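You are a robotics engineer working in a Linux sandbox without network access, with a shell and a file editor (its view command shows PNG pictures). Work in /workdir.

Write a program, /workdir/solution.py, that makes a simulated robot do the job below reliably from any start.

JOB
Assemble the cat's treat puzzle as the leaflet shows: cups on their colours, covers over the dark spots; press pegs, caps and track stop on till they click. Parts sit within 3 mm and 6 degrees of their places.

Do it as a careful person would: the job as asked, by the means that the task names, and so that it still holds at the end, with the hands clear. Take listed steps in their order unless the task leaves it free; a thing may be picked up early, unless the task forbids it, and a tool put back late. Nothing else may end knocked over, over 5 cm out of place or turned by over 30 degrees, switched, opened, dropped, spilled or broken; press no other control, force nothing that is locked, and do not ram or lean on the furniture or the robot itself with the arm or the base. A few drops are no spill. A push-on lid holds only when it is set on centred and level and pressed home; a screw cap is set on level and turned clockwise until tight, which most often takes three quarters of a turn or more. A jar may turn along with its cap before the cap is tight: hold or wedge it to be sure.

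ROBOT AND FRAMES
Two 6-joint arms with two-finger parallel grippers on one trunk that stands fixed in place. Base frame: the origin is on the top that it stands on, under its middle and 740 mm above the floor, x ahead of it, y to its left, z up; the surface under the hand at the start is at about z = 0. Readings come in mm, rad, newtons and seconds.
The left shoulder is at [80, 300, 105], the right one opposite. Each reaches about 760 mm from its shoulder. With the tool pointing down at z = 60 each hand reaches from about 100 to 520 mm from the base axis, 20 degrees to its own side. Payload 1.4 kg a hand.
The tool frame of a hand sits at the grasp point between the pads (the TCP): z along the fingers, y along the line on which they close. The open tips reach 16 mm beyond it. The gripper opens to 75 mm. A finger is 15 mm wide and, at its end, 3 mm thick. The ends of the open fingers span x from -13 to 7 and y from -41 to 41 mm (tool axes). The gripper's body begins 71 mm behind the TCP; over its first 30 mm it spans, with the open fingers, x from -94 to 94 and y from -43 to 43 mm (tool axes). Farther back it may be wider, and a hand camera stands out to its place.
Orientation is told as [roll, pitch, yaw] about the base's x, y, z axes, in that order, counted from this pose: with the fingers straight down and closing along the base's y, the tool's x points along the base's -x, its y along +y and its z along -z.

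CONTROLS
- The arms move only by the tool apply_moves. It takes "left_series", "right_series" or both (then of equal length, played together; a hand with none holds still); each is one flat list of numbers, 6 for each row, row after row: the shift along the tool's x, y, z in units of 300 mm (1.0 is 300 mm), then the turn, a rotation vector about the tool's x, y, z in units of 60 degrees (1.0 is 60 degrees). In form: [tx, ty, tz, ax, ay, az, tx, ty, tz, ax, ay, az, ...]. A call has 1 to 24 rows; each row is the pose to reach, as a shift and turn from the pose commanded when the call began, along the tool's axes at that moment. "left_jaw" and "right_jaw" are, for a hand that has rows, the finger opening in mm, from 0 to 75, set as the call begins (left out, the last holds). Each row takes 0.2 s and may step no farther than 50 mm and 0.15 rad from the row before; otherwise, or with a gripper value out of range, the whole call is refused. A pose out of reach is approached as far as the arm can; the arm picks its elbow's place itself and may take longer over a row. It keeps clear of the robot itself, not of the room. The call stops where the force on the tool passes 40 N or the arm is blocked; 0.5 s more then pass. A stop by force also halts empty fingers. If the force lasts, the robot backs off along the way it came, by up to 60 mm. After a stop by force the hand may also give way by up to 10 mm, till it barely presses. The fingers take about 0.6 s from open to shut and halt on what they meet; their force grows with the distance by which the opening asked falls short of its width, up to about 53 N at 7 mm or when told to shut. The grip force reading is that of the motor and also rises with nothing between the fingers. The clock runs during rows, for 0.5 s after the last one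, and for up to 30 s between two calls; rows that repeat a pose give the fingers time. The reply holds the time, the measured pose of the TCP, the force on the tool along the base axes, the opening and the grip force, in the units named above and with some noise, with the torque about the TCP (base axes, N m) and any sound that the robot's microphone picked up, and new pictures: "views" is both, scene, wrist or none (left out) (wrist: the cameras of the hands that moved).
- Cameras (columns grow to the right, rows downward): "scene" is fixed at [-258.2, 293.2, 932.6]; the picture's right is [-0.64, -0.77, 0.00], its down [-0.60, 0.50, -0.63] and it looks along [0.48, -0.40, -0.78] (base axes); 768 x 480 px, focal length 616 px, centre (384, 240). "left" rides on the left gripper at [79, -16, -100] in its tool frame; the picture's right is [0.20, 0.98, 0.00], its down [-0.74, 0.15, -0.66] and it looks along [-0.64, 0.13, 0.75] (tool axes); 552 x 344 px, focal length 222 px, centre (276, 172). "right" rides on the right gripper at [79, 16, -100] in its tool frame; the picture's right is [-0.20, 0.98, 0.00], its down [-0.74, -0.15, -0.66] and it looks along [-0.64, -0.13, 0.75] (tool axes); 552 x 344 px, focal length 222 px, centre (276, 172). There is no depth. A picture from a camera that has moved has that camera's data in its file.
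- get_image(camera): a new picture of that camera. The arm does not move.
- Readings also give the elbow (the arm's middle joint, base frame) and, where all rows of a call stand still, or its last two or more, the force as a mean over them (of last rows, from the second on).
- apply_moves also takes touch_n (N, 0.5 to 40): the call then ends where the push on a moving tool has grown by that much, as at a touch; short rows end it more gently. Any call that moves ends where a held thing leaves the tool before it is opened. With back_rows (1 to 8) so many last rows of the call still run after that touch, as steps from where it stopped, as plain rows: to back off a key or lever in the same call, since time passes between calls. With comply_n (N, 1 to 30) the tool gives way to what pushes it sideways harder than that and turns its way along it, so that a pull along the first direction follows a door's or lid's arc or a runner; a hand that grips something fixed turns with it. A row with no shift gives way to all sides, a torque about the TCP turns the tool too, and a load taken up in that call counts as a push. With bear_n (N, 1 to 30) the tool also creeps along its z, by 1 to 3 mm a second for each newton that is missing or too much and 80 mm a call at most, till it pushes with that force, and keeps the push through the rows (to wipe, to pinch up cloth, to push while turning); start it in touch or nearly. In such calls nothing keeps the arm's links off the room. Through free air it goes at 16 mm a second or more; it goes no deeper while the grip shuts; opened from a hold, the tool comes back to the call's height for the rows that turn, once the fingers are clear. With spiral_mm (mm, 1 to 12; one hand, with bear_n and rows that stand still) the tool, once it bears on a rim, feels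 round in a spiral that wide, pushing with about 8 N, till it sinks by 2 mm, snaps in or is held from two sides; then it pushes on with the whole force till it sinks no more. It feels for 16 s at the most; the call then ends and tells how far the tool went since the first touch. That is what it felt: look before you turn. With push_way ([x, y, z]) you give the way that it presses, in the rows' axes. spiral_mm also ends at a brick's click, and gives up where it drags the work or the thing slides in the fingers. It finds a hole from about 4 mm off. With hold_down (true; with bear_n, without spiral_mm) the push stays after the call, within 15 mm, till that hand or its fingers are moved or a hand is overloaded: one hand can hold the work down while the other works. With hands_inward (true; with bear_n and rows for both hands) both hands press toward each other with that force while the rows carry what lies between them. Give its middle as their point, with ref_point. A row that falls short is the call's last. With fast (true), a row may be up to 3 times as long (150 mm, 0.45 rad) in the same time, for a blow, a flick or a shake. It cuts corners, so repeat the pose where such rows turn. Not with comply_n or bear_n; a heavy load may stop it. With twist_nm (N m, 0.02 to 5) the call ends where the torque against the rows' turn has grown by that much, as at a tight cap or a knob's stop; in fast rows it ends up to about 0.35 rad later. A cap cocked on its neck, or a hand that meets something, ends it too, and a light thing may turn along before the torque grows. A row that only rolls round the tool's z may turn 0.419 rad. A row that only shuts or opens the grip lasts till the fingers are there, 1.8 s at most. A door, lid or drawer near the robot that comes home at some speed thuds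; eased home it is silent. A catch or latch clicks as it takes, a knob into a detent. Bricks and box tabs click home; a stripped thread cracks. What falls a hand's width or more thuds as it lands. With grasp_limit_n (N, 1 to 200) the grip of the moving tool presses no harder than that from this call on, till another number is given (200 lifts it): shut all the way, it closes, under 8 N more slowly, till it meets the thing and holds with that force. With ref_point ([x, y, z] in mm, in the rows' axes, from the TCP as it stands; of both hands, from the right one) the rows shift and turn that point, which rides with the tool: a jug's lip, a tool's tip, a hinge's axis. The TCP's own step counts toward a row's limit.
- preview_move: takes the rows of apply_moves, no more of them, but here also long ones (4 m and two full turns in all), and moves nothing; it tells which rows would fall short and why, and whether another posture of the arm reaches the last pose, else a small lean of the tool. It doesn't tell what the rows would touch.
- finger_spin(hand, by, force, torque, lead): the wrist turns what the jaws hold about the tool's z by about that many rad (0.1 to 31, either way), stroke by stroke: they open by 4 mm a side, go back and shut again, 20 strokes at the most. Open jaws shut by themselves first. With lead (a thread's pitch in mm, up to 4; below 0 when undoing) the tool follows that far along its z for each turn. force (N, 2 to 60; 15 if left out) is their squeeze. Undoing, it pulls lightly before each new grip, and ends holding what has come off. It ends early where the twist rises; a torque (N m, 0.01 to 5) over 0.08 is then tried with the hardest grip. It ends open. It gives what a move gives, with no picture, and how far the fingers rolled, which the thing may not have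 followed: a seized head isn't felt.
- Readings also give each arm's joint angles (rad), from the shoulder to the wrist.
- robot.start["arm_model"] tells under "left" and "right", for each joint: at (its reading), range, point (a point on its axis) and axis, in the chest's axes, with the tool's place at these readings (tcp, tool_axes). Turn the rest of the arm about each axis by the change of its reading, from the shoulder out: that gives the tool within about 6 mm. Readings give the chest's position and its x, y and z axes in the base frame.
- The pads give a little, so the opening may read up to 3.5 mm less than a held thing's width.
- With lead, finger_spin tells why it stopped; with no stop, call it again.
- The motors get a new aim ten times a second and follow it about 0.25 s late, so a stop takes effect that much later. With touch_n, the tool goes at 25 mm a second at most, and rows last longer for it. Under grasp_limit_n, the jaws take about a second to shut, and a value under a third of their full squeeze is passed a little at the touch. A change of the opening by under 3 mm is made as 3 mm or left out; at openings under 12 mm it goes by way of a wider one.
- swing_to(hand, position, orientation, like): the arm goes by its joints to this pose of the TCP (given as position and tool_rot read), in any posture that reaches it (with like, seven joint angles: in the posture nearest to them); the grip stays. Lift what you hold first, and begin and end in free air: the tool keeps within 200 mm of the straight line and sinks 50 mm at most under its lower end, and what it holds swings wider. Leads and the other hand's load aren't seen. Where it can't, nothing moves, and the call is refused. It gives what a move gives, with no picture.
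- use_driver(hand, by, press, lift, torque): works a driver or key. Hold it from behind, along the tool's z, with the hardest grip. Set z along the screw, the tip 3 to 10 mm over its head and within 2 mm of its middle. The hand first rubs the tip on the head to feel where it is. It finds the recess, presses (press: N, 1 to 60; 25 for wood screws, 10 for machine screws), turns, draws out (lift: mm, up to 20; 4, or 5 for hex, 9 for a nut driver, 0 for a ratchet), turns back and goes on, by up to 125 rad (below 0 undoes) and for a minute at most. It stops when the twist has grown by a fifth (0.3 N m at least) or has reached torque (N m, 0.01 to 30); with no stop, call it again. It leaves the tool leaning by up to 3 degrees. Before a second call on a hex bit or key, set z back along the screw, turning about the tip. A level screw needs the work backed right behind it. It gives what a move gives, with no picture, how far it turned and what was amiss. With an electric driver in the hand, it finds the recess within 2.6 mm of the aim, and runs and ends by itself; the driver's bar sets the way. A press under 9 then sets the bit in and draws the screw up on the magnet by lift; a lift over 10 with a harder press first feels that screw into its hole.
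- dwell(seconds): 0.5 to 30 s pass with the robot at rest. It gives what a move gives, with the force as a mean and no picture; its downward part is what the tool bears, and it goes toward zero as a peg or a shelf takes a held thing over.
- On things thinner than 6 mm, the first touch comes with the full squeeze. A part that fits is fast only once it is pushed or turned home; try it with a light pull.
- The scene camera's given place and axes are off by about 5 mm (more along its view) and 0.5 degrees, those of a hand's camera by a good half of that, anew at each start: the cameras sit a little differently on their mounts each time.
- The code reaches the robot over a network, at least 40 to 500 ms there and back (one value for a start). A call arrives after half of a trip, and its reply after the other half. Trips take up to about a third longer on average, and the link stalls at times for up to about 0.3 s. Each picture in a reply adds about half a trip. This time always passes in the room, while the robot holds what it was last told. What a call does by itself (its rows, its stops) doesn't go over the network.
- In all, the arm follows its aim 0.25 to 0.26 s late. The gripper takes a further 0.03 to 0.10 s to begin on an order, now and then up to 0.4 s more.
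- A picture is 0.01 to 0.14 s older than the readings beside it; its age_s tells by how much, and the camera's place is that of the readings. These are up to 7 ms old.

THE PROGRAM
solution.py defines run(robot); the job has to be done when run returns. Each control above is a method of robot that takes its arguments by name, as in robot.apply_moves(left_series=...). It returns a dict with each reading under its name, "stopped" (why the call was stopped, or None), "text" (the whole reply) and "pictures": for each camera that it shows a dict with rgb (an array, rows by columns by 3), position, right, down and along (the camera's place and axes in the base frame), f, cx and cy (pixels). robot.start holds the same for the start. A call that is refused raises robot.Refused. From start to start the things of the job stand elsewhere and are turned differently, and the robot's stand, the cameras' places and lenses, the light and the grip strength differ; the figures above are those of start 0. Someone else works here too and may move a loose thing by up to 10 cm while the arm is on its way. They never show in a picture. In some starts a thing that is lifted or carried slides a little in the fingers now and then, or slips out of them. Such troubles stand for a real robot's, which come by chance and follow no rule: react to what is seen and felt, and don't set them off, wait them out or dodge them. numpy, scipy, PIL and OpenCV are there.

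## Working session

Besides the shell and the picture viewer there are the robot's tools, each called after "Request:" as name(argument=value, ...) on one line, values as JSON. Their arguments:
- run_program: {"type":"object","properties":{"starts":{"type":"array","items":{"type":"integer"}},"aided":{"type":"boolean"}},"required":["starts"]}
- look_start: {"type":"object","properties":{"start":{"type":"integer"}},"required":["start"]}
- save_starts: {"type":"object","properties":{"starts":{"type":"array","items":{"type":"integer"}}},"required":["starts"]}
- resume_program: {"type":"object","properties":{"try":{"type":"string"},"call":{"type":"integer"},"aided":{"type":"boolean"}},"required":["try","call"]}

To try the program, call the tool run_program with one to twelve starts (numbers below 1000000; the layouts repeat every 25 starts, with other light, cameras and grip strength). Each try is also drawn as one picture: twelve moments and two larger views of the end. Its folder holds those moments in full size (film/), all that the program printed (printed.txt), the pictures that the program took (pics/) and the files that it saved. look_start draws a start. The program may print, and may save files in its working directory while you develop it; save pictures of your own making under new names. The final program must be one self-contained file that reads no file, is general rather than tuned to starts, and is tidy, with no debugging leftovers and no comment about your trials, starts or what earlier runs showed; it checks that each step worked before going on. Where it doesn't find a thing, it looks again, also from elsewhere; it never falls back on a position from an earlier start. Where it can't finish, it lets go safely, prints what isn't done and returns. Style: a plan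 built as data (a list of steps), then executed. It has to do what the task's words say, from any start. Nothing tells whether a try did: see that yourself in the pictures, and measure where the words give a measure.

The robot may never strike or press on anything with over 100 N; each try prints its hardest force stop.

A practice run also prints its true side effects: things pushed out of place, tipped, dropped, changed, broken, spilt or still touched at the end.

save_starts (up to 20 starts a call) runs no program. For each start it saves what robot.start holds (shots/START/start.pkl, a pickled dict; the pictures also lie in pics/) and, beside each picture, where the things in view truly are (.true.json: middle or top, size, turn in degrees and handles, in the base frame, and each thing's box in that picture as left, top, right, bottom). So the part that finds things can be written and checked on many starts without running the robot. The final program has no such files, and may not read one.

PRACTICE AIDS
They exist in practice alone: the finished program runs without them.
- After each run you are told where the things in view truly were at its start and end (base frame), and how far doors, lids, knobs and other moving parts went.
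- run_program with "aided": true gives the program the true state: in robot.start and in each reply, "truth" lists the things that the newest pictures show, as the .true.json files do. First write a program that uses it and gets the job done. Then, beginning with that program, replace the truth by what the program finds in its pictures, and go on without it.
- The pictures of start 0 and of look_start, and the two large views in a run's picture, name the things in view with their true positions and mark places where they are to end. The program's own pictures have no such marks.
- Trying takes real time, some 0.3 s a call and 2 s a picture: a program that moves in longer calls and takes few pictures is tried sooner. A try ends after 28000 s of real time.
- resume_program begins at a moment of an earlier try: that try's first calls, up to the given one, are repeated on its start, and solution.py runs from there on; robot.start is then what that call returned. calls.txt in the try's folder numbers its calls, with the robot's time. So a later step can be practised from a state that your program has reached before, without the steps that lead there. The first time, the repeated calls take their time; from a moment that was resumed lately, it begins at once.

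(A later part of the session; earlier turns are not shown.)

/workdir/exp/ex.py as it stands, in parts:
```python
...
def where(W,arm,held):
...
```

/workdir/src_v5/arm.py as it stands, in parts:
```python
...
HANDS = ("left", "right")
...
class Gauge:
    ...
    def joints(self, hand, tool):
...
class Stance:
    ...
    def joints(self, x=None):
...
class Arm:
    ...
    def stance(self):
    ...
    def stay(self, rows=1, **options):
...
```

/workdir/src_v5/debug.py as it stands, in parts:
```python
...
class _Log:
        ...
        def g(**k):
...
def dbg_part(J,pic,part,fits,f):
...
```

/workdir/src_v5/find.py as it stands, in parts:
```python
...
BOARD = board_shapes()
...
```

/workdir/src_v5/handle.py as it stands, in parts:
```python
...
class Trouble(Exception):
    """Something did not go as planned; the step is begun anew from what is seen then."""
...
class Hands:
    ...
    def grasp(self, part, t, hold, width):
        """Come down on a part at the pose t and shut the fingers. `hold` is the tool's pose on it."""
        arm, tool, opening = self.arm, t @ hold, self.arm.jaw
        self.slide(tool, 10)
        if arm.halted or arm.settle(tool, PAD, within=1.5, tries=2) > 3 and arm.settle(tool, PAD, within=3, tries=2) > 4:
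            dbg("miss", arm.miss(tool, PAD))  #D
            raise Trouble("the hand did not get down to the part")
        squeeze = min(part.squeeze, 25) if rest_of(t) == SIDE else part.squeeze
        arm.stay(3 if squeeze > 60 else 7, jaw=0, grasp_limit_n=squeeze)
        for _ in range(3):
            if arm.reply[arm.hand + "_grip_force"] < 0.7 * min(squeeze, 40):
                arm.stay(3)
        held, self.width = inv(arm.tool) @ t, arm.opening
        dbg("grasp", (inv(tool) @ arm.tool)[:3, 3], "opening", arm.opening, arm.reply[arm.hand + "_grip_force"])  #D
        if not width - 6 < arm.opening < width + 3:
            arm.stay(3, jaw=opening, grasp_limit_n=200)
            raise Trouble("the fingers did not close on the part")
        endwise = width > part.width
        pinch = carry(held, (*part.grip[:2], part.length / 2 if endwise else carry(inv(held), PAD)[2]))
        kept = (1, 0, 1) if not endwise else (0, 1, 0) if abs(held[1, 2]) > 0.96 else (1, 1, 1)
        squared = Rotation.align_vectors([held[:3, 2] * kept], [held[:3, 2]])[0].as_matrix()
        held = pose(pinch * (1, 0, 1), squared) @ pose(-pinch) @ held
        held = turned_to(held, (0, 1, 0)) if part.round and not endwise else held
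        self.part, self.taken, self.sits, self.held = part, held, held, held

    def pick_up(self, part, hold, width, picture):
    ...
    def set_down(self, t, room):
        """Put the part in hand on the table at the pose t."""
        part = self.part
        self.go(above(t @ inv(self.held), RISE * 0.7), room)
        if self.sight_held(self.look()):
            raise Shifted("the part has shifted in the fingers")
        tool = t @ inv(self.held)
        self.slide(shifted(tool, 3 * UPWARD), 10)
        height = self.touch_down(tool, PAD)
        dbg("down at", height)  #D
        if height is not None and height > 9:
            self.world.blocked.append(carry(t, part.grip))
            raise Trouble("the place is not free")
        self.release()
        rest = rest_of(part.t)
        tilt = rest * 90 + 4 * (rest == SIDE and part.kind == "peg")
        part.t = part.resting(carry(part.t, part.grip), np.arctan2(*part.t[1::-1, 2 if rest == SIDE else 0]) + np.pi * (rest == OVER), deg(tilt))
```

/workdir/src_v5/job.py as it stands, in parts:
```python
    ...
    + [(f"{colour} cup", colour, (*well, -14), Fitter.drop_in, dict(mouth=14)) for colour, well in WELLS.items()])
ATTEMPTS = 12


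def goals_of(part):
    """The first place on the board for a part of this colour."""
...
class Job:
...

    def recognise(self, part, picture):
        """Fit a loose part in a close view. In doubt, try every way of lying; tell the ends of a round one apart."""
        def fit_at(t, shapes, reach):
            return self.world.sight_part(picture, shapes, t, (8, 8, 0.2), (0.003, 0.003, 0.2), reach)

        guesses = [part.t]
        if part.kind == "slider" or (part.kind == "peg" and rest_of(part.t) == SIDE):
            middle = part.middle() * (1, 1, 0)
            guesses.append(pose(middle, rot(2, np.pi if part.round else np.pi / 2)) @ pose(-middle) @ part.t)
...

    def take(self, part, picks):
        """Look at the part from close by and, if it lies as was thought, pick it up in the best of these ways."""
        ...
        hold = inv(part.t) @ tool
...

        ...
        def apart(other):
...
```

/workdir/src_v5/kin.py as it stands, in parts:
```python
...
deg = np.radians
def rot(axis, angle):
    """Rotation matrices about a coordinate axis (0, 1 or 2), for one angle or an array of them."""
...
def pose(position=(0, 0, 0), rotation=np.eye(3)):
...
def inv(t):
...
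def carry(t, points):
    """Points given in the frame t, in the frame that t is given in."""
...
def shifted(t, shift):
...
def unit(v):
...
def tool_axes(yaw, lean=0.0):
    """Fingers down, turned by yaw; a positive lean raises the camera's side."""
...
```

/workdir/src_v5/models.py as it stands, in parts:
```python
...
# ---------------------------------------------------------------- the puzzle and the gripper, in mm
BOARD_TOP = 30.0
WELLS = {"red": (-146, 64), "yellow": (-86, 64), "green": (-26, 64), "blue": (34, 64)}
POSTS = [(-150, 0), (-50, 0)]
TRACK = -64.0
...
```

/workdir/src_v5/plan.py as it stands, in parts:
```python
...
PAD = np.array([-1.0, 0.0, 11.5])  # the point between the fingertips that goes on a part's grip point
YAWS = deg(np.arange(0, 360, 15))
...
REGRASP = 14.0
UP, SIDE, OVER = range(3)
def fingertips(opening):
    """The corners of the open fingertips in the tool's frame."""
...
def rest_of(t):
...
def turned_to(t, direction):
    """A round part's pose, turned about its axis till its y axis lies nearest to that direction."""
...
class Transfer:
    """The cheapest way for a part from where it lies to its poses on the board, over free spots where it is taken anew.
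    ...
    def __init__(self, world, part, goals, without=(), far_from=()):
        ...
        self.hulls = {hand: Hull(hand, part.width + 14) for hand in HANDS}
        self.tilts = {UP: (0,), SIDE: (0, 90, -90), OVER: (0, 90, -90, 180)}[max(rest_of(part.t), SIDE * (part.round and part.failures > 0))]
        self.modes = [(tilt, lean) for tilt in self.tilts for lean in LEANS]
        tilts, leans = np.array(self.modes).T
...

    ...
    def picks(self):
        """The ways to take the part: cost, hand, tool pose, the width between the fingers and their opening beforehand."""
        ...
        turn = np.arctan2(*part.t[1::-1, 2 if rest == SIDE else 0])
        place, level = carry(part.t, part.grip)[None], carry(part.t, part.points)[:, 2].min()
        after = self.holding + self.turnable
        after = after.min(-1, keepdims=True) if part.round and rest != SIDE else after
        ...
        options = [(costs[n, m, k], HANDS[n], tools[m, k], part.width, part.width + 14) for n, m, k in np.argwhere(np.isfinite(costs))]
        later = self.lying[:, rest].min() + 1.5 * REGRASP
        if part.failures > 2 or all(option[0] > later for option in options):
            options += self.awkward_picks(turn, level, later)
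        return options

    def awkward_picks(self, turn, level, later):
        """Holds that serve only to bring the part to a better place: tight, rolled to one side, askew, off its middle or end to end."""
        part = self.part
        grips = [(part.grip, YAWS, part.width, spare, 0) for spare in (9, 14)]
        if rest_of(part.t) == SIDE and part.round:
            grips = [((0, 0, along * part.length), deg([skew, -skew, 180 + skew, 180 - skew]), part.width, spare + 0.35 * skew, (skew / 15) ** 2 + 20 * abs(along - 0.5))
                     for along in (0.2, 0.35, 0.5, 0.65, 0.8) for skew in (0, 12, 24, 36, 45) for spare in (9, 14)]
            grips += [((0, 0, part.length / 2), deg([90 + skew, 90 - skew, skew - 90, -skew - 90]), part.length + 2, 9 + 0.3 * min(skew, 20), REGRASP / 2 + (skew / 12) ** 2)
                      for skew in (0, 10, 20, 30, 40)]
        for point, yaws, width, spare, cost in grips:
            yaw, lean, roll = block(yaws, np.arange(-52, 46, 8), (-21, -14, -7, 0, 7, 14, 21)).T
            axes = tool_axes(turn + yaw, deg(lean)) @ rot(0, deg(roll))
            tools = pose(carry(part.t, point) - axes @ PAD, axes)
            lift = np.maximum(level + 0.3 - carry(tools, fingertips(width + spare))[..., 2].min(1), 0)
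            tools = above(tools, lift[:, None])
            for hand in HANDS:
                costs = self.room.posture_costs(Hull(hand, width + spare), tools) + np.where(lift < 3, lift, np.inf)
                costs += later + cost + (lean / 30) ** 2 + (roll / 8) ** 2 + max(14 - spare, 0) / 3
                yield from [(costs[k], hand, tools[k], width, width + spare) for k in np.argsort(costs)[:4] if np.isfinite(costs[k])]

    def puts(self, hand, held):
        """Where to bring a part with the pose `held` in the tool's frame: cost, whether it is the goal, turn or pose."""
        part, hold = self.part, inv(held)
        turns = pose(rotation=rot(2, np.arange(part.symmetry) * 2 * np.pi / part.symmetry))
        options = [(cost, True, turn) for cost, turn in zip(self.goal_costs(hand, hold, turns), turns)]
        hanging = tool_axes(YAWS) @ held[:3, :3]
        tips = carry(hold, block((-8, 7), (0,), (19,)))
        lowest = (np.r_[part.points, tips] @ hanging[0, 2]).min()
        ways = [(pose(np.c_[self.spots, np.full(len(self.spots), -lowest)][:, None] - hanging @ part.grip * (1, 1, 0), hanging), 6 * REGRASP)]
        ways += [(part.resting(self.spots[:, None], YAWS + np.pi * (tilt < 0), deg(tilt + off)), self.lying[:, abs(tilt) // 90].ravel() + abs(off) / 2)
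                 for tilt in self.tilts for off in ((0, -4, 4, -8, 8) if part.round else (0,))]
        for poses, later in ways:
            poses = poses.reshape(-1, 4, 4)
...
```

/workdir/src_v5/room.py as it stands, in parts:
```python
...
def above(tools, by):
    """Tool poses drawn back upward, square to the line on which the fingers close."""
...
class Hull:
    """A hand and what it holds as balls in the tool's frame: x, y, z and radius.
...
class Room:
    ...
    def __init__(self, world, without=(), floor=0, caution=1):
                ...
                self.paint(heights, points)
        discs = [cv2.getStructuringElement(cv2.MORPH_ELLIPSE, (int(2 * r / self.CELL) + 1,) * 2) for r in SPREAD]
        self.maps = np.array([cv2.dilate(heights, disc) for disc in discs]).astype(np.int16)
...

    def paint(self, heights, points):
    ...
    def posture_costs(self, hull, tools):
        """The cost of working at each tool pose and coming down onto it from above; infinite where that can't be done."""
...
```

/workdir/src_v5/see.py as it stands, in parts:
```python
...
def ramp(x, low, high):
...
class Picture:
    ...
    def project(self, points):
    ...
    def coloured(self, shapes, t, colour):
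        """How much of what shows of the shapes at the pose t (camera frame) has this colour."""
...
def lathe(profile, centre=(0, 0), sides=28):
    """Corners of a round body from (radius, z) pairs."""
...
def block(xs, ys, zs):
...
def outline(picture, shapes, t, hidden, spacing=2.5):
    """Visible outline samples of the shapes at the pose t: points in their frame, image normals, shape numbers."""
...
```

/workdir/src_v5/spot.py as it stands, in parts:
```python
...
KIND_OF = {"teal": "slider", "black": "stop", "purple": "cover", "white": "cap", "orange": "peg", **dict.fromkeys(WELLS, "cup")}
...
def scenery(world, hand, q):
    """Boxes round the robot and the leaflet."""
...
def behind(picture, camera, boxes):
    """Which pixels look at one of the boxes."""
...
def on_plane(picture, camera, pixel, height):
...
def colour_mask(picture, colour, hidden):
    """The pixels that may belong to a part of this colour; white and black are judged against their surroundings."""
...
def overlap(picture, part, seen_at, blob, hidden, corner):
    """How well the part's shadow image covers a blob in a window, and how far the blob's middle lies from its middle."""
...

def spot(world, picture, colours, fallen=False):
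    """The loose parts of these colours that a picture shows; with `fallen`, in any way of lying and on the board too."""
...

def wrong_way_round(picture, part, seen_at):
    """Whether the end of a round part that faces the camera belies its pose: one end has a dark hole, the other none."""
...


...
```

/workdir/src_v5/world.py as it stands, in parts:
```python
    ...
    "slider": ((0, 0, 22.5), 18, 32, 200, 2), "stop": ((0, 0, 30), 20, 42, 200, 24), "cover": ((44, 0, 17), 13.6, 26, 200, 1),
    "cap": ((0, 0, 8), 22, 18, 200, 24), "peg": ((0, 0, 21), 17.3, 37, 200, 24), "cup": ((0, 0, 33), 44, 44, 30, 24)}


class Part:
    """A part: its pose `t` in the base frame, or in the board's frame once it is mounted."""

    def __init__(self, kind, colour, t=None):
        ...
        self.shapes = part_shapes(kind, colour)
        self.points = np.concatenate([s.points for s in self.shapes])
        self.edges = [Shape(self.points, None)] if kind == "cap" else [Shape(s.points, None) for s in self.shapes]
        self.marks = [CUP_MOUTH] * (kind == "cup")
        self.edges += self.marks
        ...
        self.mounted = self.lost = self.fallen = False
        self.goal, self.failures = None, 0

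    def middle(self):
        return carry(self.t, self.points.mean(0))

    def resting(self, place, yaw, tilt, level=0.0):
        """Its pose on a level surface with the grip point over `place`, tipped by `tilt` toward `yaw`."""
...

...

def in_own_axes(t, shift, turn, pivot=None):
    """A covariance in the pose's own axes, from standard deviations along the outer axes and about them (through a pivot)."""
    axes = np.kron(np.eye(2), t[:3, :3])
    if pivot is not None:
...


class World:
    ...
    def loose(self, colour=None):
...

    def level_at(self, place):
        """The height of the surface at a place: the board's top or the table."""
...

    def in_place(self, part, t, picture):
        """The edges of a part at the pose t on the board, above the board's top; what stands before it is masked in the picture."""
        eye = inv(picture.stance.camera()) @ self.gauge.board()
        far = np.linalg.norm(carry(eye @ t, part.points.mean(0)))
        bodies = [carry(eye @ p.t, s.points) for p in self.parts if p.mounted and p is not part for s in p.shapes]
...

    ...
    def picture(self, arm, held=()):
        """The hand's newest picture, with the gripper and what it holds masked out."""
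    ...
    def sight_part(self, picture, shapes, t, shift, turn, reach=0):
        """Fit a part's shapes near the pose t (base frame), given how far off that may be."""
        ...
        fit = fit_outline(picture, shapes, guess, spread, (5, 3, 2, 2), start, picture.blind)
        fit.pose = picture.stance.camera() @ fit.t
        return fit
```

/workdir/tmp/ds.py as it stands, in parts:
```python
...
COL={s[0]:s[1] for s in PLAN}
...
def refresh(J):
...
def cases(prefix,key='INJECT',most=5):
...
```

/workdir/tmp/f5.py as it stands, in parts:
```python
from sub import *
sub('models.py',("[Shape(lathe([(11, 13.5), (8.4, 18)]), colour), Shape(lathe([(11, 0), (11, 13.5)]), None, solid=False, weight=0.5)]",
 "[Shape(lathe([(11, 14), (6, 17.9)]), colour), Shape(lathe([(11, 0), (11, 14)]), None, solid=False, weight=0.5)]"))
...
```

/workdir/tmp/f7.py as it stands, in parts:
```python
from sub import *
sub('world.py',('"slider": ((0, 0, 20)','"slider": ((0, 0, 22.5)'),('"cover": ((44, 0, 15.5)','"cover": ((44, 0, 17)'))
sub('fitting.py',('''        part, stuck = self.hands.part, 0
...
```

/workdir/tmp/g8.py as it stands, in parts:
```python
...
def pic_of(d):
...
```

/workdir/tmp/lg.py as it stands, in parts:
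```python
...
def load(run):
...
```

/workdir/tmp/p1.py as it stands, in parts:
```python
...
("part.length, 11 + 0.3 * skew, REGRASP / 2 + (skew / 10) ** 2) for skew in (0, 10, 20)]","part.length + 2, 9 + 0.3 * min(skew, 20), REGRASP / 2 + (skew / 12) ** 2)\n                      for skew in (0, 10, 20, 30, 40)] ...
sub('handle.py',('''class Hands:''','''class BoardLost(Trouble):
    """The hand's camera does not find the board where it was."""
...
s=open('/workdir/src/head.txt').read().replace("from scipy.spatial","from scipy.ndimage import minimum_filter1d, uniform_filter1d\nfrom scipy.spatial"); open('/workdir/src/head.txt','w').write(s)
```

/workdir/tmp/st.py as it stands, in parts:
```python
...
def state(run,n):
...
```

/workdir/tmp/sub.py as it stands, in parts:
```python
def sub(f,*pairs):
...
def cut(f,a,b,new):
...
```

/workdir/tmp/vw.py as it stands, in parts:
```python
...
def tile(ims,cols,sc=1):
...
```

View /workdir/tmp/a.png

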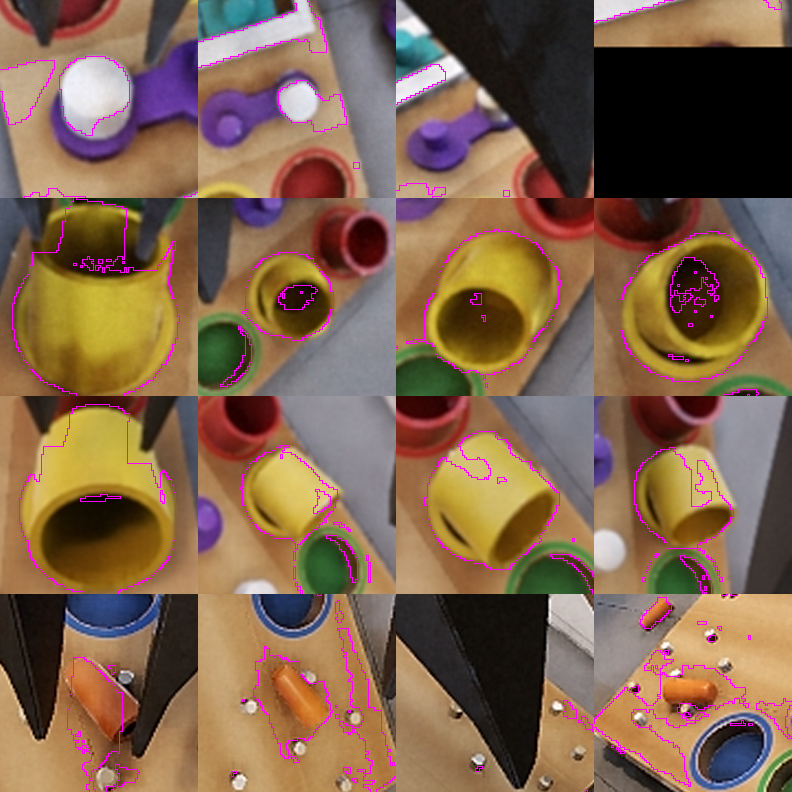

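```bash
cd /workdir/tmp; grep -n "points.mean(0)" ../src/*.py | cut -c1-150; cat > e1.py <<'E'
from sub import *
sub('models.py',('BOARD_TOP = 30.0\n','BOARD_TOP, WELL_FLOOR = 30.0, 16.0\n'))
sub('world.py',
('''"cup": ((0, 0, 33), 44, 44, 30, 24)}
''','''"cup": ((0, 0, 33), 44, 44, 30, 24)}
TIPPED = {  # the other ways in which it can lie: its tilt, and its turn about its own axis before that, in degrees
    "slider": [(113, 90), (124, 0), (90, 0), (180, 0)], "stop": [(90, 0), (180, 0)], "cover": [(120, 90), (120, -90), (161, 180)],
    "cap": [(90, 0), (180, 0)], "peg": [(94, 0), (180, 0)], "cup": [(90, 0), (180, 0)]}
'''),
('''        self.points = np.concatenate([s.points for s in self.shapes])
''','''        self.points = np.concatenate([s.points for s in self.shapes])
        self.centre = (self.points.min(0) + self.points.max(0)) / 2
'''),
('self.goal, self.failures = None, 0','self.goal, self.failures, self.misses = None, 0, 0'),
('return carry(self.t, self.points.mean(0))','return carry(self.t, self.centre)'),
('far = np.linalg.norm(carry(eye @ t, part.points.mean(0)))','far = np.linalg.norm(carry(eye @ t, part.centre))'))
cut('world.py','    def resting(self','\n\ndef in_own_axes','''    def resting(self, place, yaw, tilt, level=0.0, spin=0.0):
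        """Its pose on a level surface with the grip point over `place`, tipped by `tilt` toward `yaw`."""
        tipped = rot(1, tilt) @ rot(2, spin)
        axes, height = rot(2, yaw) @ tipped, level - ((self.points - self.grip) @ tipped[2]).min()
        place = np.asarray(place, float)[..., :2]
        return pose(np.concatenate([place, np.full(place.shape[:-1] + (1,), height)], -1) - axes @ self.grip, axes)

    def rests(self, fallen, level):
        """The poses in which it may lie on a surface. Pegs and the stop may always be on their side; the board may prop a part up."""
        ways = [(0, 0)] + TIPPED[self.kind][:None if fallen else self.kind in ("peg", "stop")] + [(30, 0), (60, 0)] * (self.round and level > 0)
        return [self.resting((0, 0), k * np.pi / 12, deg(tilt), level, deg(spin))
                for tilt, spin in ways for k in range(24 if tilt % 180 else 24 // self.symmetry)]
''')
cut('world.py','    def level_at(self','    def in_place(','''    def levels_at(self, place):
        """The heights of the surfaces that a part with its middle at this place may lie on."""
        u, v, _ = carry(inv(self.gauge.board()), place)
        outside, from_well = max(abs(u) - 180, abs(v) - 100), min(np.hypot(u - x, v - y) for x, y in WELLS.values())
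        return [level for level, may in ((0.0, outside > 0), (BOARD_TOP, outside < 6), (WELL_FLOOR, from_well < 18)) if may]

''')
sub('world.py',('''        fit.pose = picture.stance.camera() @ fit.t
        return fit
''','''        fit.pose = picture.stance.camera() @ fit.t
        return fit

    def sight_propped(self, picture, shapes, t):
        """Fit a part that may be raised or tilted from the pose t."""
        for doubt in (6, 2):
            fit = self.sight_part(picture, shapes, t, doubt, 0.25, 5)
            t = fit.pose
        return fit
'''))
cut('spot.py','def spot(','def wrong_way_round','''def ways_to_lie(world, picture, part, pixel, fallen):
    """The poses in which a part may lie whose middle shows at this pixel, each with the level that it lies on."""
    camera = picture.stance.camera()
    for level in (0.0, BOARD_TOP, WELL_FLOOR)[:3 if fallen else 1]:
        for t in part.rests(fallen, level):
            middle = carry(t, part.centre)
            place = on_plane(picture, camera, pixel, middle[2])
            if not fallen or level in world.levels_at(place):
                yield shifted(t, place - middle), level


def board_masks(world, picture, colour):
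    """The pixels of the board that could pass for a part of this colour, and those where a mounted part may hide one."""
    eye = inv(picture.stance.camera()) @ world.gauge.board()

    def cover(bodies):
        return cv2.dilate(picture.cover([carry(eye, points) for points in bodies]), np.ones((5, 5), np.uint8)) > 0

    def mounted(colours):
        return [carry(p.t, s.points) for p in world.parts if p.mounted and p.colour in colours for s in p.shapes]

    marks = [s.points for s in BOARD if s.colour == {"black": "brown"}.get(colour, colour) and colour not in WELLS]
    alike = cover(marks + mounted(KIND_OF if colour == "black" else [colour]))
    board = cover([BOARD[0].points])
    bare = board & ~cover([s.points for s in BOARD[1:]] + mounted(KIND_OF)) & (picture.hidden == 0)
    wood = np.zeros_like(board)
    if bare.sum() > 200:
        hue, sat, val = np.moveaxis(picture.hsv - np.median(picture.hsv[bare], 0), -1, 0)
        wood = board & (np.abs(hue) < 4.5) & (sat > -0.13) & (val > -0.3)
    return alike, wood, cover(mounted(KIND_OF))


def match_blob(world, picture, part, blob, hidden, corner, fallen):
    """Give the part the pose that best explains a blob in a window of the picture, and rate it; False if none does."""
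    camera, tries = picture.stance.camera(), []
    pixel = np.argwhere(blob).mean(0)[::-1] + corner
    for t, level in ways_to_lie(world, picture, part, pixel, fallen):
        middle, off = carry(t, part.centre), overlap(picture, part, inv(camera) @ t, blob, hidden, corner)[1]
        t = shifted(t, on_plane(picture, camera, pixel + off, middle[2]) - middle)
        tries.append((overlap(picture, part, inv(camera) @ t, blob, hidden, corner)[0], t, level))
    tries.sort(key=lambda o: -o[0])
    options = []
    for score, t, level in tries[:6 if fallen else 4]:
        if score > max(0.4, tries[0][0] - 0.1):
            options.append((world.sight_part(picture, part.shapes, t, (5, 5, 0.3), (0.003, 0.003, 0.2)), 1.0, level))
            options += [(world.sight_propped(picture, part.shapes + part.marks, t), 0.8, level)] if level else []
    if options:
        fit, trust, level = max(options, key=lambda o: o[1] * o[0].agree * o[0].share)
        match = overlap(picture, part, fit.t, blob, hidden, corner)[0]
        part.t, part.far = fit.pose, np.linalg.norm(carry(fit.t, part.centre))
        part.worth = ramp(match, 0.3 if part.kind == "cup" else 0.4, 0.8) * ramp(fit.share, 0.3, 0.8)
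        part.worth = trust * ramp(part.worth, 0.3, 1) if level else part.worth
    return bool(options)


def spot(world, picture, colours, fallen=False):
    """The loose parts of these colours that a picture shows; with `fallen`, in any way of lying and on the board too."""
    camera, board = picture.stance.camera(), world.gauge.board()
    boxes = scenery(world, picture.stance.hand, picture.stance.joints())
    boxes += [] if fallen else [(board @ pose((0, 0, -14)), (184, 104, 18)), (board @ pose((-88, TRACK, 5)), (94, 32, 8))]
    hidden, found = (picture.hidden | behind(picture, camera, boxes)) > 0, []
    for colour in colours:
        alike, wood, before = board_masks(world, picture, colour) if fallen else (False, np.False_, False)
        mask = colour_mask(picture, colour, (hidden | alike).astype(np.uint8)) & ~wood
        count, labels, stats, middles = cv2.connectedComponentsWithStats(cv2.morphologyEx(mask.astype(np.uint8), cv2.MORPH_CLOSE, np.ones((3, 3), np.uint8)))
        unseen, labels = np.pad(hidden | alike | (before & ~mask), 60, constant_values=True), np.pad(labels, 60)
        for n in range(1, count):
            part = Part(KIND_OF[colour], colour)
            place = on_plane(picture, camera, middles[n], BOARD_TOP + 12)
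            place = place if fallen and BOARD_TOP in world.levels_at(place) else on_plane(picture, camera, middles[n], 12)
            far, scale = np.linalg.norm(place - camera[:3, 3]), picture.f / carry(inv(camera), place)[2]
            size = stats[n, 4] / scale ** 2 / np.ptp(part.points, axis=0)[[0, 2]].prod()
            if far < 520 and camera[2, 3] - place[2] + 12 > 0.33 * far and -60 < place[0] < 725 and 0.2 < size < 4 and stats[n, 4] > 30:
                corner, pad = stats[n, :2], min(int(25 * scale), 60)
                window = np.s_[corner[1] + 60 - pad:corner[1] + 60 + stats[n, 3] + pad, corner[0] + 60 - pad:corner[0] + 60 + stats[n, 2] + pad]
                found += [part] * match_blob(world, picture, part, labels[window] == n, unseen[window], corner - pad, fallen)
    return found


''')
E
python e1.py; time python ds.py
```

```text
../src/job.py:66:            middle, plain = part.points.mean(0), fit_at(fit.pose, part.edges, 0)
../src/job.py:74:        taken = any(np.linalg.norm(carry(fit.pose, part.points.mean(0)) - middle) < 17 for middle in mounted)
../src/world.py:26:        return carry(self.t, self.points.mean(0))
../src/world.py:74:        far = np.linalg.norm(carry(eye @ t, part.points.mean(0)))
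45 107 slider 3 1 [ 58. -25.  16.] 0 *1.00
45 164 track stop 3 [   4. -174.  -20.] 90 *1.36 0.45 0.00 0.00
45 271 cover 2 1 [-86.  29.  13.] 0 *1.00
45 324 cap 2 5 [-91.  67.  -3.] 96 *2.81 0.00 0.00 0.00
45 451 peg 2 1 None None 1.00
45 647 peg 6 1 [149. -42.   8.] 94 *1.00 0.03 0.00
45 1135 blue cup 2 [-173.  130.   -8.] 91 *1.00 0.00
46 66 slider 2 1 [121. -42.  16.] 0 *1.00
46 135 track stop 4 [ 54. -26.  21.] 0 *1.04 0.01 0.01 0.00
46 196 cover 2 5 [-234.   -1.  -19.] 120 *3.77 0.00
46 250 cap 1 5 [-149.   -2.   19.] 0 *0.80 0.04 0.03 0.00
46 446 peg 1 2 [137.  -3.   8.] 94 *1.19 0.19
46 684 peg 6 2 [198.  -7. -11.] 0 *1.48 1.00 0.00
46 775 yellow cup 5 [-86.  63.  14.] 23 *4.03
47 50 slider 1 2 [-170.  -16.   22.] 15 *0.89 0.54
47 197 track stop 3 [  64. -163.  -20.] 90 *0.71 0.00
47 277 cover 2 1 [161. -89.  13.] 0 *1.00
47 343 cap 2 3 [-50.  60.  11.] 86 *1.80 0.00 0.00 0.00
47 522 peg 3 2 [-137.  206.   16.] 9 1.50 0.00
47 855 yellow cup 2 [-63.  46.  22.] 0 *0.21 0.00
48 54 slider 1 1 [169. -19.  16.] 0 *1.00
48 153 track stop 1 [ 46. -66.  21.] 0 *0.86 0.00
48 184 cover 1 1 [-128.   -1.   13.] 0 *0.98
48 233 cap 1 5 [-152.    1.   19.] 0 *1.80 0.00 0.00 0.00
48 542 peg 2 5 None None 3.91 1.00 0.93 0.00
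48 868 peg 7 1 None None 1.00 0.24 0.06
48 987 green cup 1 [-16. 124.  -8.] 90 *1.00 0.00
49 52 slider 1 1 [48. 10. 16.] 0 *1.00
49 171 track stop 4 [ 63. -16.  21.] 0 *1.56 0.21 0.00
49 236 cover 1 1 [-128.    0.   13.] 0 *1.00
49 324 cap 2 4 [-52. -25.  11.] 97 *1.52 0.08 0.00 0.00
49 452 peg 2 1 [221. -30. -22.] 94 *0.98
49 590 peg 5 1 [224.   7. -22.] 94 *1.00
49 705 yellow cup 5 [-83.  64.  15.] 66 *2.89
51 72 slider 2 2 [ 20. -84.  21.] 13 *1.66
51 195 track stop 2 [120.  14.  10.] 90 *1.10
51 280 cover 2 5 [-33.  11.  24.] 19 *2.71 *0.74
51 428 cap 2 4 [-77.  53.  -3.] 96 *2.20 0.65 0.31 0.22
51 462 peg 1 5 [89. 41.  8.] 94 *0.51 0.44 0.30 0.16
51 727 peg 6 2 [88. 37.  8.] 94 0.76 0.59 0.00
51 807 yellow cup 1 [  6. 130.  -8.] 91 *1.00 0.13
real	2m22.561s
user	2m21.434s
sys	0m0.918s
```

```bash
cd /workdir/tmp; cat > t2.py <<'E'
from ds import *
from vw import tile
from see import outline
ims=[]; want=[tuple(a.split(':')) for a in sys.argv[1:]]
for run,n,name,J,P,t in cases('030'):
    if (run[-2:],str(n)) in want:
        col=COL[name]
        for pic in P:
            for p in spot(J.world,pic,[col],True):
                if p.worth>0.25 and all(np.linalg.norm(q.middle()-p.middle())>20 for q in J.world.loose()):
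                    eye=inv(pic.stance.camera()); px=pic.project(carry(eye,p.middle())); h=32; z=2.2; m=int(2*h*z)
                    im=cv2.warpAffine(pic.rgb,np.array([[1/z,0,px[0]-h],[0,1/z,px[1]-h]]),(m,m),flags=cv2.WARP_INVERSE_MAP|cv2.INTER_CUBIC)
                    for q in pic.project(carry(eye@p.t,outline(pic,p.shapes,eye@p.t,pic.blind)[0])): cv2.circle(im,tuple(np.round((q-px+h)*z).astype(int).tolist()),0,(1,0,1),-1)
                    im=im[::-1,::-1].copy(); cv2.putText(im,'%s %d %.2f'%(run[-2:],n,p.worth),(2,12),0,.4,(1,1,1)); ims.append(im)
tile(ims[:28],7)
E
python t2.py 46:684 48:542 51:462 51:727 51:428 47:50
```

```text
Traceback (most recent call last):
  File "/workdir/tmp/t2.py", line 2, in <module>
    from vw import tile
  File "/workdir/tmp/vw.py", line 2, in <module>
    from ex2 import *
  File "/workdir/exp/ex2.py", line 1, in <module>
    from ex import *
  File "/workdir/exp/ex.py", line 75, in <module>
    from t2 import part_of
  File "/workdir/tmp/t2.py", line 2, in <module>
    from vw import tile
ImportError: cannot import name 'tile' from 'vw' (consider renaming '/workdir/tmp/vw.py' if it has the same name as a library you intended to import)
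```

View /workdir/tmp/a.png

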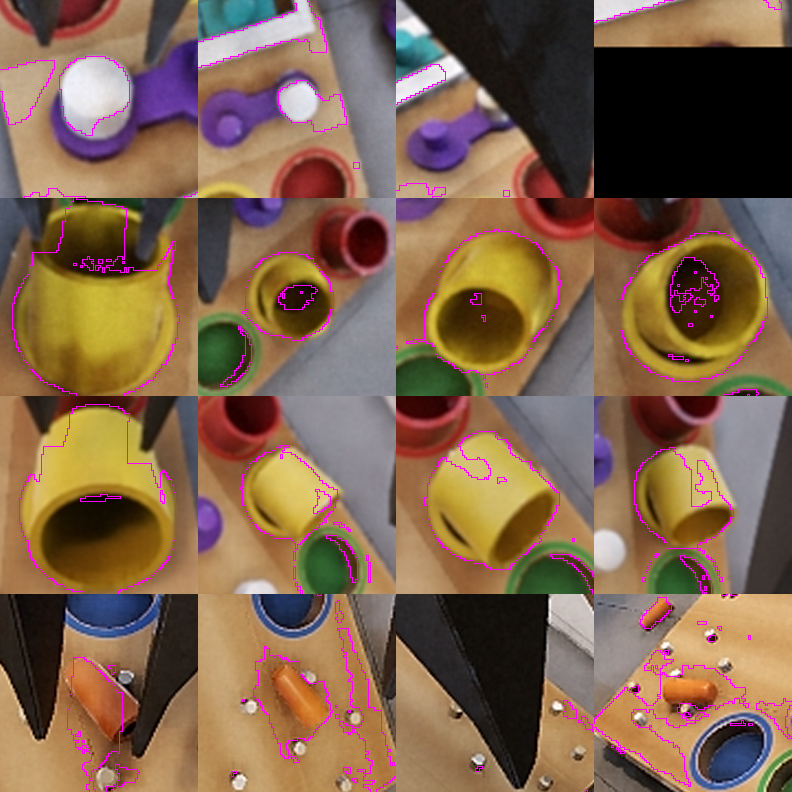

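```bash
cd /workdir/tmp; mv t2.py fp.py; sed -i 's/^from t2 import part_of/part_of=None/' ../exp/ex.py; sed -n '73,77p' ../exp/ex.py; python fp.py 46:684 48:542 51:462 51:727 51:428 47:50
```

```text
sys.path.insert(0,'/workdir/tmp')
from lay import things
part_of=None
def setup2(robot,s,leaf):
    r,W=setup(robot); W.leaflet=[leaf]; W.parts=[part_of(t) for t in things(s) if 'board' not in t['name']]
```

View /workdir/tmp/a.png

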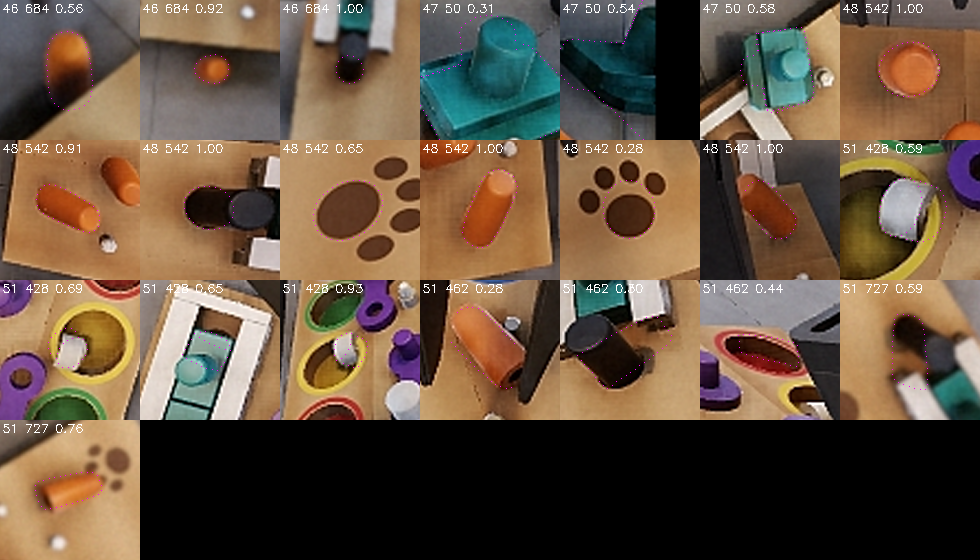

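```bash
cd /workdir/tmp; cat > e2.py <<'E'
from sub import *
cut('spot.py','def board_masks(','def match_blob','''def board_masks(world, picture, colour, marked):
    """The pixels of mounted parts and, if `marked`, of the board's marks in this colour; and those that show plain wood."""
    eye = inv(picture.stance.camera()) @ world.gauge.board()

    def cover(bodies):
        return cv2.dilate(picture.cover([carry(eye, points) for points in bodies]), np.ones((5, 5), np.uint8)) > 0

    mounted = [carry(p.t, s.points) for p in world.parts if p.mounted and (p.kind, colour) != ("cover", "white") for s in p.shapes]
    marks = [s.points for s in BOARD if marked and s.colour == {"black": "brown"}.get(colour, colour)]
    board = cover([BOARD[0].points])
    bare = board & ~cover([s.points for s in BOARD[1:]] + mounted) & (picture.hidden == 0)
    hue, sat, val = np.moveaxis(picture.hsv - (np.median(picture.hsv[bare], 0) if bare.sum() > 200 else 999), -1, 0)
    return cover(mounted + marks), board & (np.abs(hue) < 4.5) & (sat > -0.13) & (val > -0.3)


''')
sub('spot.py',('''    for colour in colours:
        alike, wood, before = board_masks(world, picture, colour) if fallen else (False, np.False_, False)
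''','''    for colour, marked in [(colour, True) for colour in colours] + [(colour, False) for colour in colours if fallen and colour in WELLS]:
        alike, wood = board_masks(world, picture, colour, marked) if fallen else (np.False_, np.False_)
'''),('np.pad(hidden | alike | (before & ~mask), 60','np.pad(hidden | alike, 60'))
cut('job.py','    def recognise(self','    def take(self','''    def fit_any_way(self, part, picture, fit):
        """Fit a part anew where a fit has it: by its bare edges, in every way of lying and, on the board, propped up."""
        world = self.world

        def worth(other):
            return other.share * (other.agree > 20) * (picture.coloured(part.edges, other.t, part.colour) > 0.35)

        ways = [(fit.pose, 0)] + list(ways_to_lie(world, picture, part, picture.project(carry(fit.t, part.centre)), True))
        plain, *others = [world.sight_part(picture, part.edges, t, *LYING_DOUBT, 12 * (t is not fit.pose)) for t, _ in ways]
        other = max([plain] + others, key=worth)
        fit = other if worth(other) > max(0.7, plain.share + 0.1) else plain if plain.share > fit.share + 0.1 else fit
        if fit.share < 0.85 and any(level for _, level in ways):
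            propped = [world.sight_propped(picture, part.edges, f.pose) for f in [fit] + sorted(others, key=worth)[-10:]]
            fit = max([fit] + [f for f in propped if worth(f) > max(0.7, fit.share + 0.1)], key=lambda f: f.share)
        return fit

    def recognise(self, part, picture):
        """Fit a loose part in a close view, and tell the ends of a round one apart."""
        middle, turns = part.middle() * (1, 1, 0), {"slider": (0, 90), "cover": (0, 180), "peg": (0, 180)}.get(part.kind, (0,))
        guesses = [pose(middle, rot(2, deg(turn))) @ pose(-middle) @ part.t for turn in turns]
        fits = [self.world.sight_part(picture, part.shapes + part.marks, t, *LYING_DOUBT, reach) for t in guesses for reach in (22, 6)]
        fit = max(fits, key=lambda f: f.agree)
        if fit.agree > 8 and (fit.share < 0.75 or part.failures or part.fallen):
            fit = self.fit_any_way(part, picture, fit)
            fits.append(fit)  #D
        dbg_part(self, picture, part, fits, fit)  #D
        mounted = [carry(self.world.gauge.board(), p.middle()) for p in self.world.parts if p.mounted]
        taken = any(np.linalg.norm(carry(fit.pose, part.centre) - middle) < 15 for middle in mounted)
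        seen = fit.share > (0.62 if part.middle()[2] > 24 else 0.5) and picture.coloured(part.edges, fit.t, part.colour) > 0.25
        if taken or not seen or fit.agree < 20 or part.misses > 1:
            self.refuted.append(part.middle())
            part.lost = True
            raise Trouble("the part is not where it was")
        part.t = turned_to(fit.pose, part.t[:3, 1]) if part.round and rest_of(fit.pose) != SIDE else fit.pose
        upset = part.kind in ("cap", "cup") and (part.fallen or rest_of(part.t) != UP)
        if (part.kind == "stop" or upset) and wrong_way_round(picture, part, fit.t):
            part.t = part.t @ pose((0, 0, part.length), rot(1, np.pi))

''')
sub('job.py',('ATTEMPTS = 12\n','ATTEMPTS = 12\nLYING_DOUBT = ((8, 8, 0.2), (0.003, 0.003, 0.2))  # how far the place and the turn of a part that lies flat may be off\n'))
sub('handle.py',('''            arm.stay(3, jaw=opening, grasp_limit_n=200)
''','''            part.misses += arm.opening < width / 2
            arm.stay(3, jaw=opening, grasp_limit_n=200)
'''),
('''        self.part, self.taken, self.sits, self.held = part, held, held, held
''','''        self.part, self.taken, self.sits, self.held, part.misses = part, held, held, held, 0
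'''),
('''        rest = rest_of(part.t)
        tilt =''','''        rest = rest_of(part.t) * part.round
        tilt ='''))
sub('room.py',('''        discs = [cv2''','''        for well in WELLS.values():
            hole = np.zeros_like(heights)
            self.paint(hole, carry(board, lathe([(24, 0)], well)))
            heights[(hole > 0) & (heights == BOARD_TOP)] = WELL_FLOOR
        discs = [cv2'''))
sub('plan.py',
('''        self.tilts = {UP: (0,), SIDE: (0, 90, -90), OVER: (0, 90, -90, 180)}[max(rest_of(part.t), SIDE * (part.round and part.failures > 0))]
''','''        self.tilts = {UP: (0,), SIDE: (0, 90, -90), OVER: (0, 90, -90, 180)}[max(rest_of(part.t), SIDE * (part.failures > 0)) * part.round]
'''),
('''        place, level = carry(part.t, part.grip)[None], carry(part.t, part.points)[:, 2].min()
''','''        place = carry(part.t, part.grip)[None]
        level = place[0, 2] - carry(part.resting(place[0], 0, deg(90 * rest)), part.grip)[2]
'''),
('''        later = self.lying[:, rest].min() + 1.5 * REGRASP
        if part.failures > 2 or all(option[0] > later for option in options):
            options += self.awkward_picks(turn, level, later)
''','''        later = self.lying[:, rest * part.round].min() + 1.5 * REGRASP
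        if part.failures > 2 or all(option[0] > later for option in options):
            options += self.awkward_picks(turn, later)
'''),
('''    def awkward_picks(self, turn, level, later):
        """Holds that serve only to bring the part to a better place: tight, rolled to one side, askew, off its middle or end to end."""
        part = self.part
        grips = [(part.grip, YAWS, part.width, spare, 0) for spare in (9, 14)]
        if rest_of(part.t) == SIDE and part.round:
''','''    def awkward_grips(self):
        """Where else the fingers can close on the part: the point, the yaws, the width, the spare opening and a cost."""
        part, rest = self.part, rest_of(self.part.t)
        grips = [(part.grip, YAWS if part.round or rest == UP else deg([0, 180]), part.width, spare, 0) for spare in (9, 14)]
        if rest == OVER and not part.round:
            grips = [(part.grip * (1, 1, 0) + (0, 0, 5), deg([0, 180]), np.ptp(part.points[:, 1]), 12, 0)]
        if rest == SIDE and part.round:
'''),
('''                      for skew in (0, 10, 20, 30, 40)]
        for point, yaws, width, spare, cost in grips:
            yaw, lean, roll = block(yaws, np.arange(-52, 46, 8), (-21, -14, -7, 0, 7, 14, 21)).T
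            axes = tool_axes(turn + yaw, deg(lean)) @ rot(0, deg(roll))
            tools = pose(carry(part.t, point) - axes @ PAD, axes)
            lift = np.maximum(level + 0.3 - carry(tools, fingertips(width + spare))[..., 2].min(1), 0)
            tools = above(tools, lift[:, None])
            for hand in HANDS:
                costs = self.room.posture_costs(Hull(hand, width + spare), tools) + np.where(lift < 3, lift, np.inf)
                costs += later + cost + (lean / 30) ** 2 + (roll / 8) ** 2 + max(14 - spare, 0) / 3
                yield from [(costs[k], hand, tools[k], width, width + spare) for k in np.argsort(costs)[:4] if np.isfinite(costs[k])]
''','''                      for skew in (0, 10, 20, 30, 40)]
        return grips

    def awkward_picks(self, turn, later):
        """Holds that serve only to bring the part to a better place or to turn it up. In a well, the hand keeps toward its middle."""
        part, board = self.part, self.world.gauge.board()
        level = carry(part.t, part.points)[:, 2].min()
        well = min((carry(board, (*place, 0)) for place in WELLS.values()), key=lambda place: np.linalg.norm(place - part.middle()))
        in_well = np.linalg.norm(well - part.middle()) < 20 and level < BOARD_TOP - 5
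        for point, yaws, width, spare, cost in self.awkward_grips():
            for inward in (0, 2.5, 5)[:3 if in_well else 1]:
                yaw, lean, roll = block(yaws, np.arange(-52, 46, 8), (-21, -14, -7, 0, 7, 14, 21)).T
                axes = tool_axes(turn + yaw, deg(lean)) @ rot(0, deg(roll))
                aside = inward * unit((well - carry(part.t, point)) * (1, 1, 0))
                tools = pose(carry(part.t, point) + aside - axes @ PAD, axes)
                lift = np.maximum(level + 0.3 - carry(tools, fingertips(width + spare))[..., 2].min(1), 0)
                tools, from_below = above(tools, lift[:, None]), axes[:, :, 2] @ part.t[:3, 2] * (not part.round)
                fits = (lift < 3) & (np.abs(axes[:, :, 1] @ aside) < spare / 2 - 1.5) & (from_below < (0.1 if width == part.width else 0.7))
                costs = np.where(fits, later + cost + lift + inward + (lean / 30) ** 2 + (roll / 8) ** 2 + max(14 - spare, 0) / 3, np.inf)
                costs += 15 * (1 + from_below) * (not part.round)
                for hand in HANDS:
                    total = costs[fits] + self.room.posture_costs(Hull(hand, width + spare), tools[fits])
                    yield from [(total[k], hand, tools[fits][k], width, width + spare) for k in np.argsort(total)[:4] if np.isfinite(total[k])]
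'''),
('''        hanging = tool_axes(YAWS) @ held[:3, :3]
        tips = carry(hold, block((-8, 7), (0,), (19,)))
        lowest = (np.r_[part.points, tips] @ hanging[0, 2]).min()
        ways = [(pose(np.c_[self.spots, np.full(len(self.spots), -lowest)][:, None] - hanging @ part.grip * (1, 1, 0), hanging), 6 * REGRASP)]
        ways += [(part.resting(self.spots[:, None], YAWS + np.pi * (tilt < 0), deg(tilt + off)), self.lying[:, abs(tilt) // 90].ravel() + abs(off) / 2)
                 for tilt in self.tilts for off in ((0, -4, 4, -8, 8) if part.round else (0,))]
''','''        ways = [(part.resting(self.spots[:, None], YAWS + np.pi * (tilt < 0), deg(tilt + off)), self.lying[:, abs(tilt) // 90].ravel() + abs(off) / 2)
                for tilt in self.tilts for off in ((0, -4, 4, -8, 8) if part.round else (0,))]
        for lean in (0,) if part.round else (0, -50, -35, 30, 42):
            hanging = tool_axes(YAWS, deg(lean)) @ held[:3, :3]
            lowest = (np.r_[part.points, carry(hold, block((-8, 7), (0,), (19,)))] @ hanging[0, 2]).min()
            places = np.c_[self.spots, np.full(len(self.spots), -lowest)][:, None] - hanging @ part.grip * (1, 1, 0)
            ways.append((pose(places, hanging), 6 * REGRASP + 40 * (1 - hanging[0, 2, 2]) * (not part.round)))
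'''))
E
python e2.py; grep -n "def tool_axes" -A4 ../src/kin.py
cat > rc.py <<'E'
"rc.py run:n ... : offline recognise on kept close pictures (guess as then, or from spot with S=1), then picks"
from ds import *
from g8 import pic_of
from vw import tile
from see import outline
import time
class St:
    def __init__(s,J,d): s.c=d['camera']; s.hand='left' if d['mount'][1,3]<0 else 'right'; s.g=J.world.gauge; s.q=s.g.joints(s.hand,s.c@inv(d['mount']))
    def camera(s,x=None): return s.c
    def joints(s,x=None): return s.q
def setup(run,n):
    f=glob.glob(f'/workdir/runs/{run}/k/{n:04d}_part.pkl')[0]; d=pickle.load(open(f,'rb'))
    J=state(run,max(k for k in (int(g[-8:-4]) for g in glob.glob(f'/workdir/runs/{run}/s/*.pkl')) if k<=n)); refresh(J)
    p=pic_of(d); p.stance=St(J,d); P=Part(d['kind'],d['colour'],d['guess']); return J,p,P,d
if __name__=='__main__':
  ims=[]
  for a in sys.argv[1:]:
    run,n=a.split(':'); run='030_start'+run if len(run)<3 else run; J,p,P,d=setup(run,int(n)); P.fallen=True; t0=time.time(); msg=''
    try: J.recognise(P,p)
    except Trouble as e: msg=str(e)
    t1=time.time(); T=[t for t in d['truth'] if P.kind in t['name']]; t=min(T,key=lambda t:np.linalg.norm(np.array(t['centre'])-P.middle()))
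    J.world.parts=[q for q in J.world.parts if q.mounted or np.linalg.norm(q.middle()-P.middle())>30]+[P]
    O=Transfer(J.world,P,goals_of(P)).picks(); o=min(O,key=lambda o:o[0]) if O else None
    print(a,msg,'err',P.middle()-t['centre'],'tilt %.0f/%d'%(np.degrees(np.arccos(P.t[2,2])),t['tilt']),'%.0fs+%.0fs'%(t1-t0,time.time()-t1),len(O),o and ('%.0f'%o[0],o[1],np.degrees(np.arcsin(o[2][2,:2])).round().tolist(),o[3:]))
    eye=inv(p.stance.camera()); px=p.project(carry(eye,P.middle())); h=60; z=2; m=int(2*h*z)
    im=cv2.warpAffine(p.rgb,np.array([[1/z,0,px[0]-h],[0,1/z,px[1]-h]]),(m,m),flags=cv2.WARP_INVERSE_MAP|cv2.INTER_CUBIC)
    for q in p.project(carry(eye@P.t,outline(p,P.edges,eye@P.t,p.blind)[0])): cv2.circle(im,tuple(np.round((q-px+h)*z).astype(int).tolist()),1,(0,1,0),-1)
    ims.append(im[::-1,::-1].copy())
  tile(ims,5)
E
python rc.py 48:549 48:552 51:285 47:527 47:538 46:202 49:253 45:329 45:330 47:349
```

```text
68:def tool_axes(yaw, lean=0.0):
69-    """Fingers down, turned by yaw; a positive lean raises the camera's side."""
70-    return rot(2, yaw) @ rot(1, lean) @ DOWN
71-
72-Traceback (most recent call last):
  File "/workdir/tmp/rc.py", line 19, in <module>
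    try: J.recognise(P,p)
         ~~~~~~~~~~~^^^^^
  File "/workdir/src/job.py", line 75, in recognise
    fits = [self.world.sight_part(picture, part.shapes + part.marks, t, *LYING_DOUBT, reach) for t in guesses for reach in (22, 6)]
            ~~~~~~~~~~~~~~~~~~~~~^^^^^^^^^^^^^^^^^^^^^^^^^^^^^^^^^^^^^^^^^^^^^^^^^^^^^^^^^^^
  File "/workdir/src/world.py", line 152, in sight_part
    guess, slope = self.gauge.expect(model)
                   ~~~~~~~~~~~~~~~~~^^^^^^^
  File "/workdir/src/arm.py", line 118, in expect
    return t, np.c_[near[:, :3, 3], Rotation.from_matrix(near[:, :3, :3]).as_rotvec()].T * 1e5
                    ~~~~^^^^^^^^^^
IndexError: too many indices for array: array is 2-dimensional, but 3 were indexed
```

View /workdir/tmp/a.png

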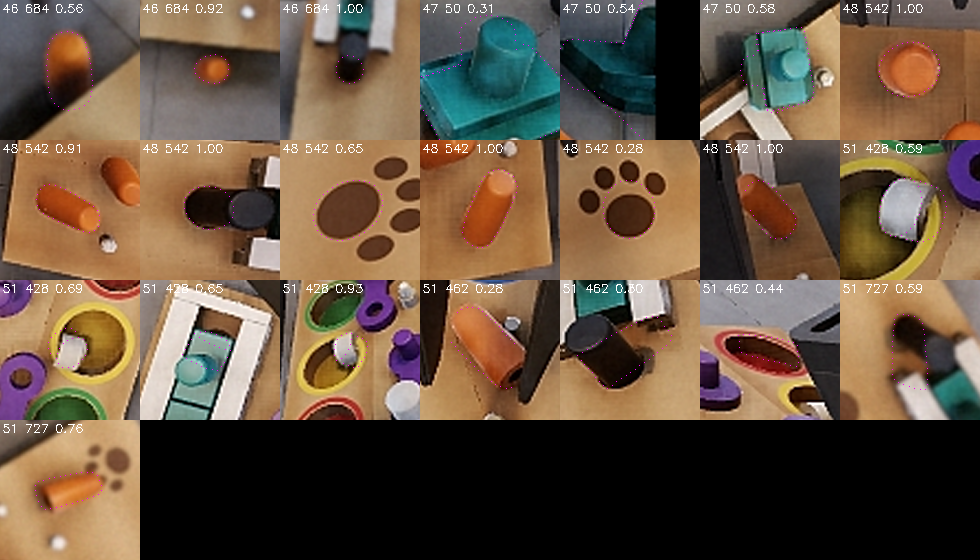

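```bash
cd /workdir/tmp; sed -i 's/    def camera(s,x=None): return s.c$/    def camera(s,x=None): return s.c if x is None or x.ndim==1 else np.broadcast_to(s.c,x.shape[:-1]+(4,4))/' rc.py; python rc.py 48:549 48:552 51:285 47:527 47:538 46:202 49:253 45:329 45:330 47:349
```

```text
48:549  err [ 154.78 -142.98   42.53] tilt 30/94 2s+1s 98 ('3', 'right', [0.0, 0.0], (17.3, 31.3))
48:552  err [ 21.26 -28.64   1.54] tilt 30/0 2s+1s 26 ('6', 'right', [0.0, 0.0], (17.3, 31.3))
51:285  err [-2.29  1.76 -8.82] tilt 9/19 6s+1s 135 ('4', 'left', [0.0, 0.0], (13.6, 27.6))
47:527  err [183.02 110.31  28.53] tilt 30/94 4s+1s 39 ('19', 'right', [15.0, 0.0], (17.3, 31.3))
47:538  err [190.8  112.83  25.07] tilt 60/94 4s+2s 2 ('37', 'left', [0.0, 0.0], (17.3, 31.3))
46:202  err [2.3  1.45 0.91] tilt 120/120 5s+1s 8 ('53', 'left', [-36.0, 0.0], (13.6, 27.6))
49:253  err [0.02 4.82 0.51] tilt 0/0 4s+1s 96 ('4', 'left', [0.0, 0.0], (13.6, 27.6))
45:329  err [ 0.55  3.22 14.03] tilt 90/96 3s+2s 3 ('38', 'right', [0.0, 0.0], (22, 36))
45:330  err [ 2.43 -0.06  0.03] tilt 90/96 4s+8s 211 ('67', 'right', [-12.0, 0.0], (22, 31.0))
47:349  err [0.41 0.04 0.04] tilt 90/86 2s+2s 14 ('39', 'right', [0.0, 0.0], (22, 36))
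```

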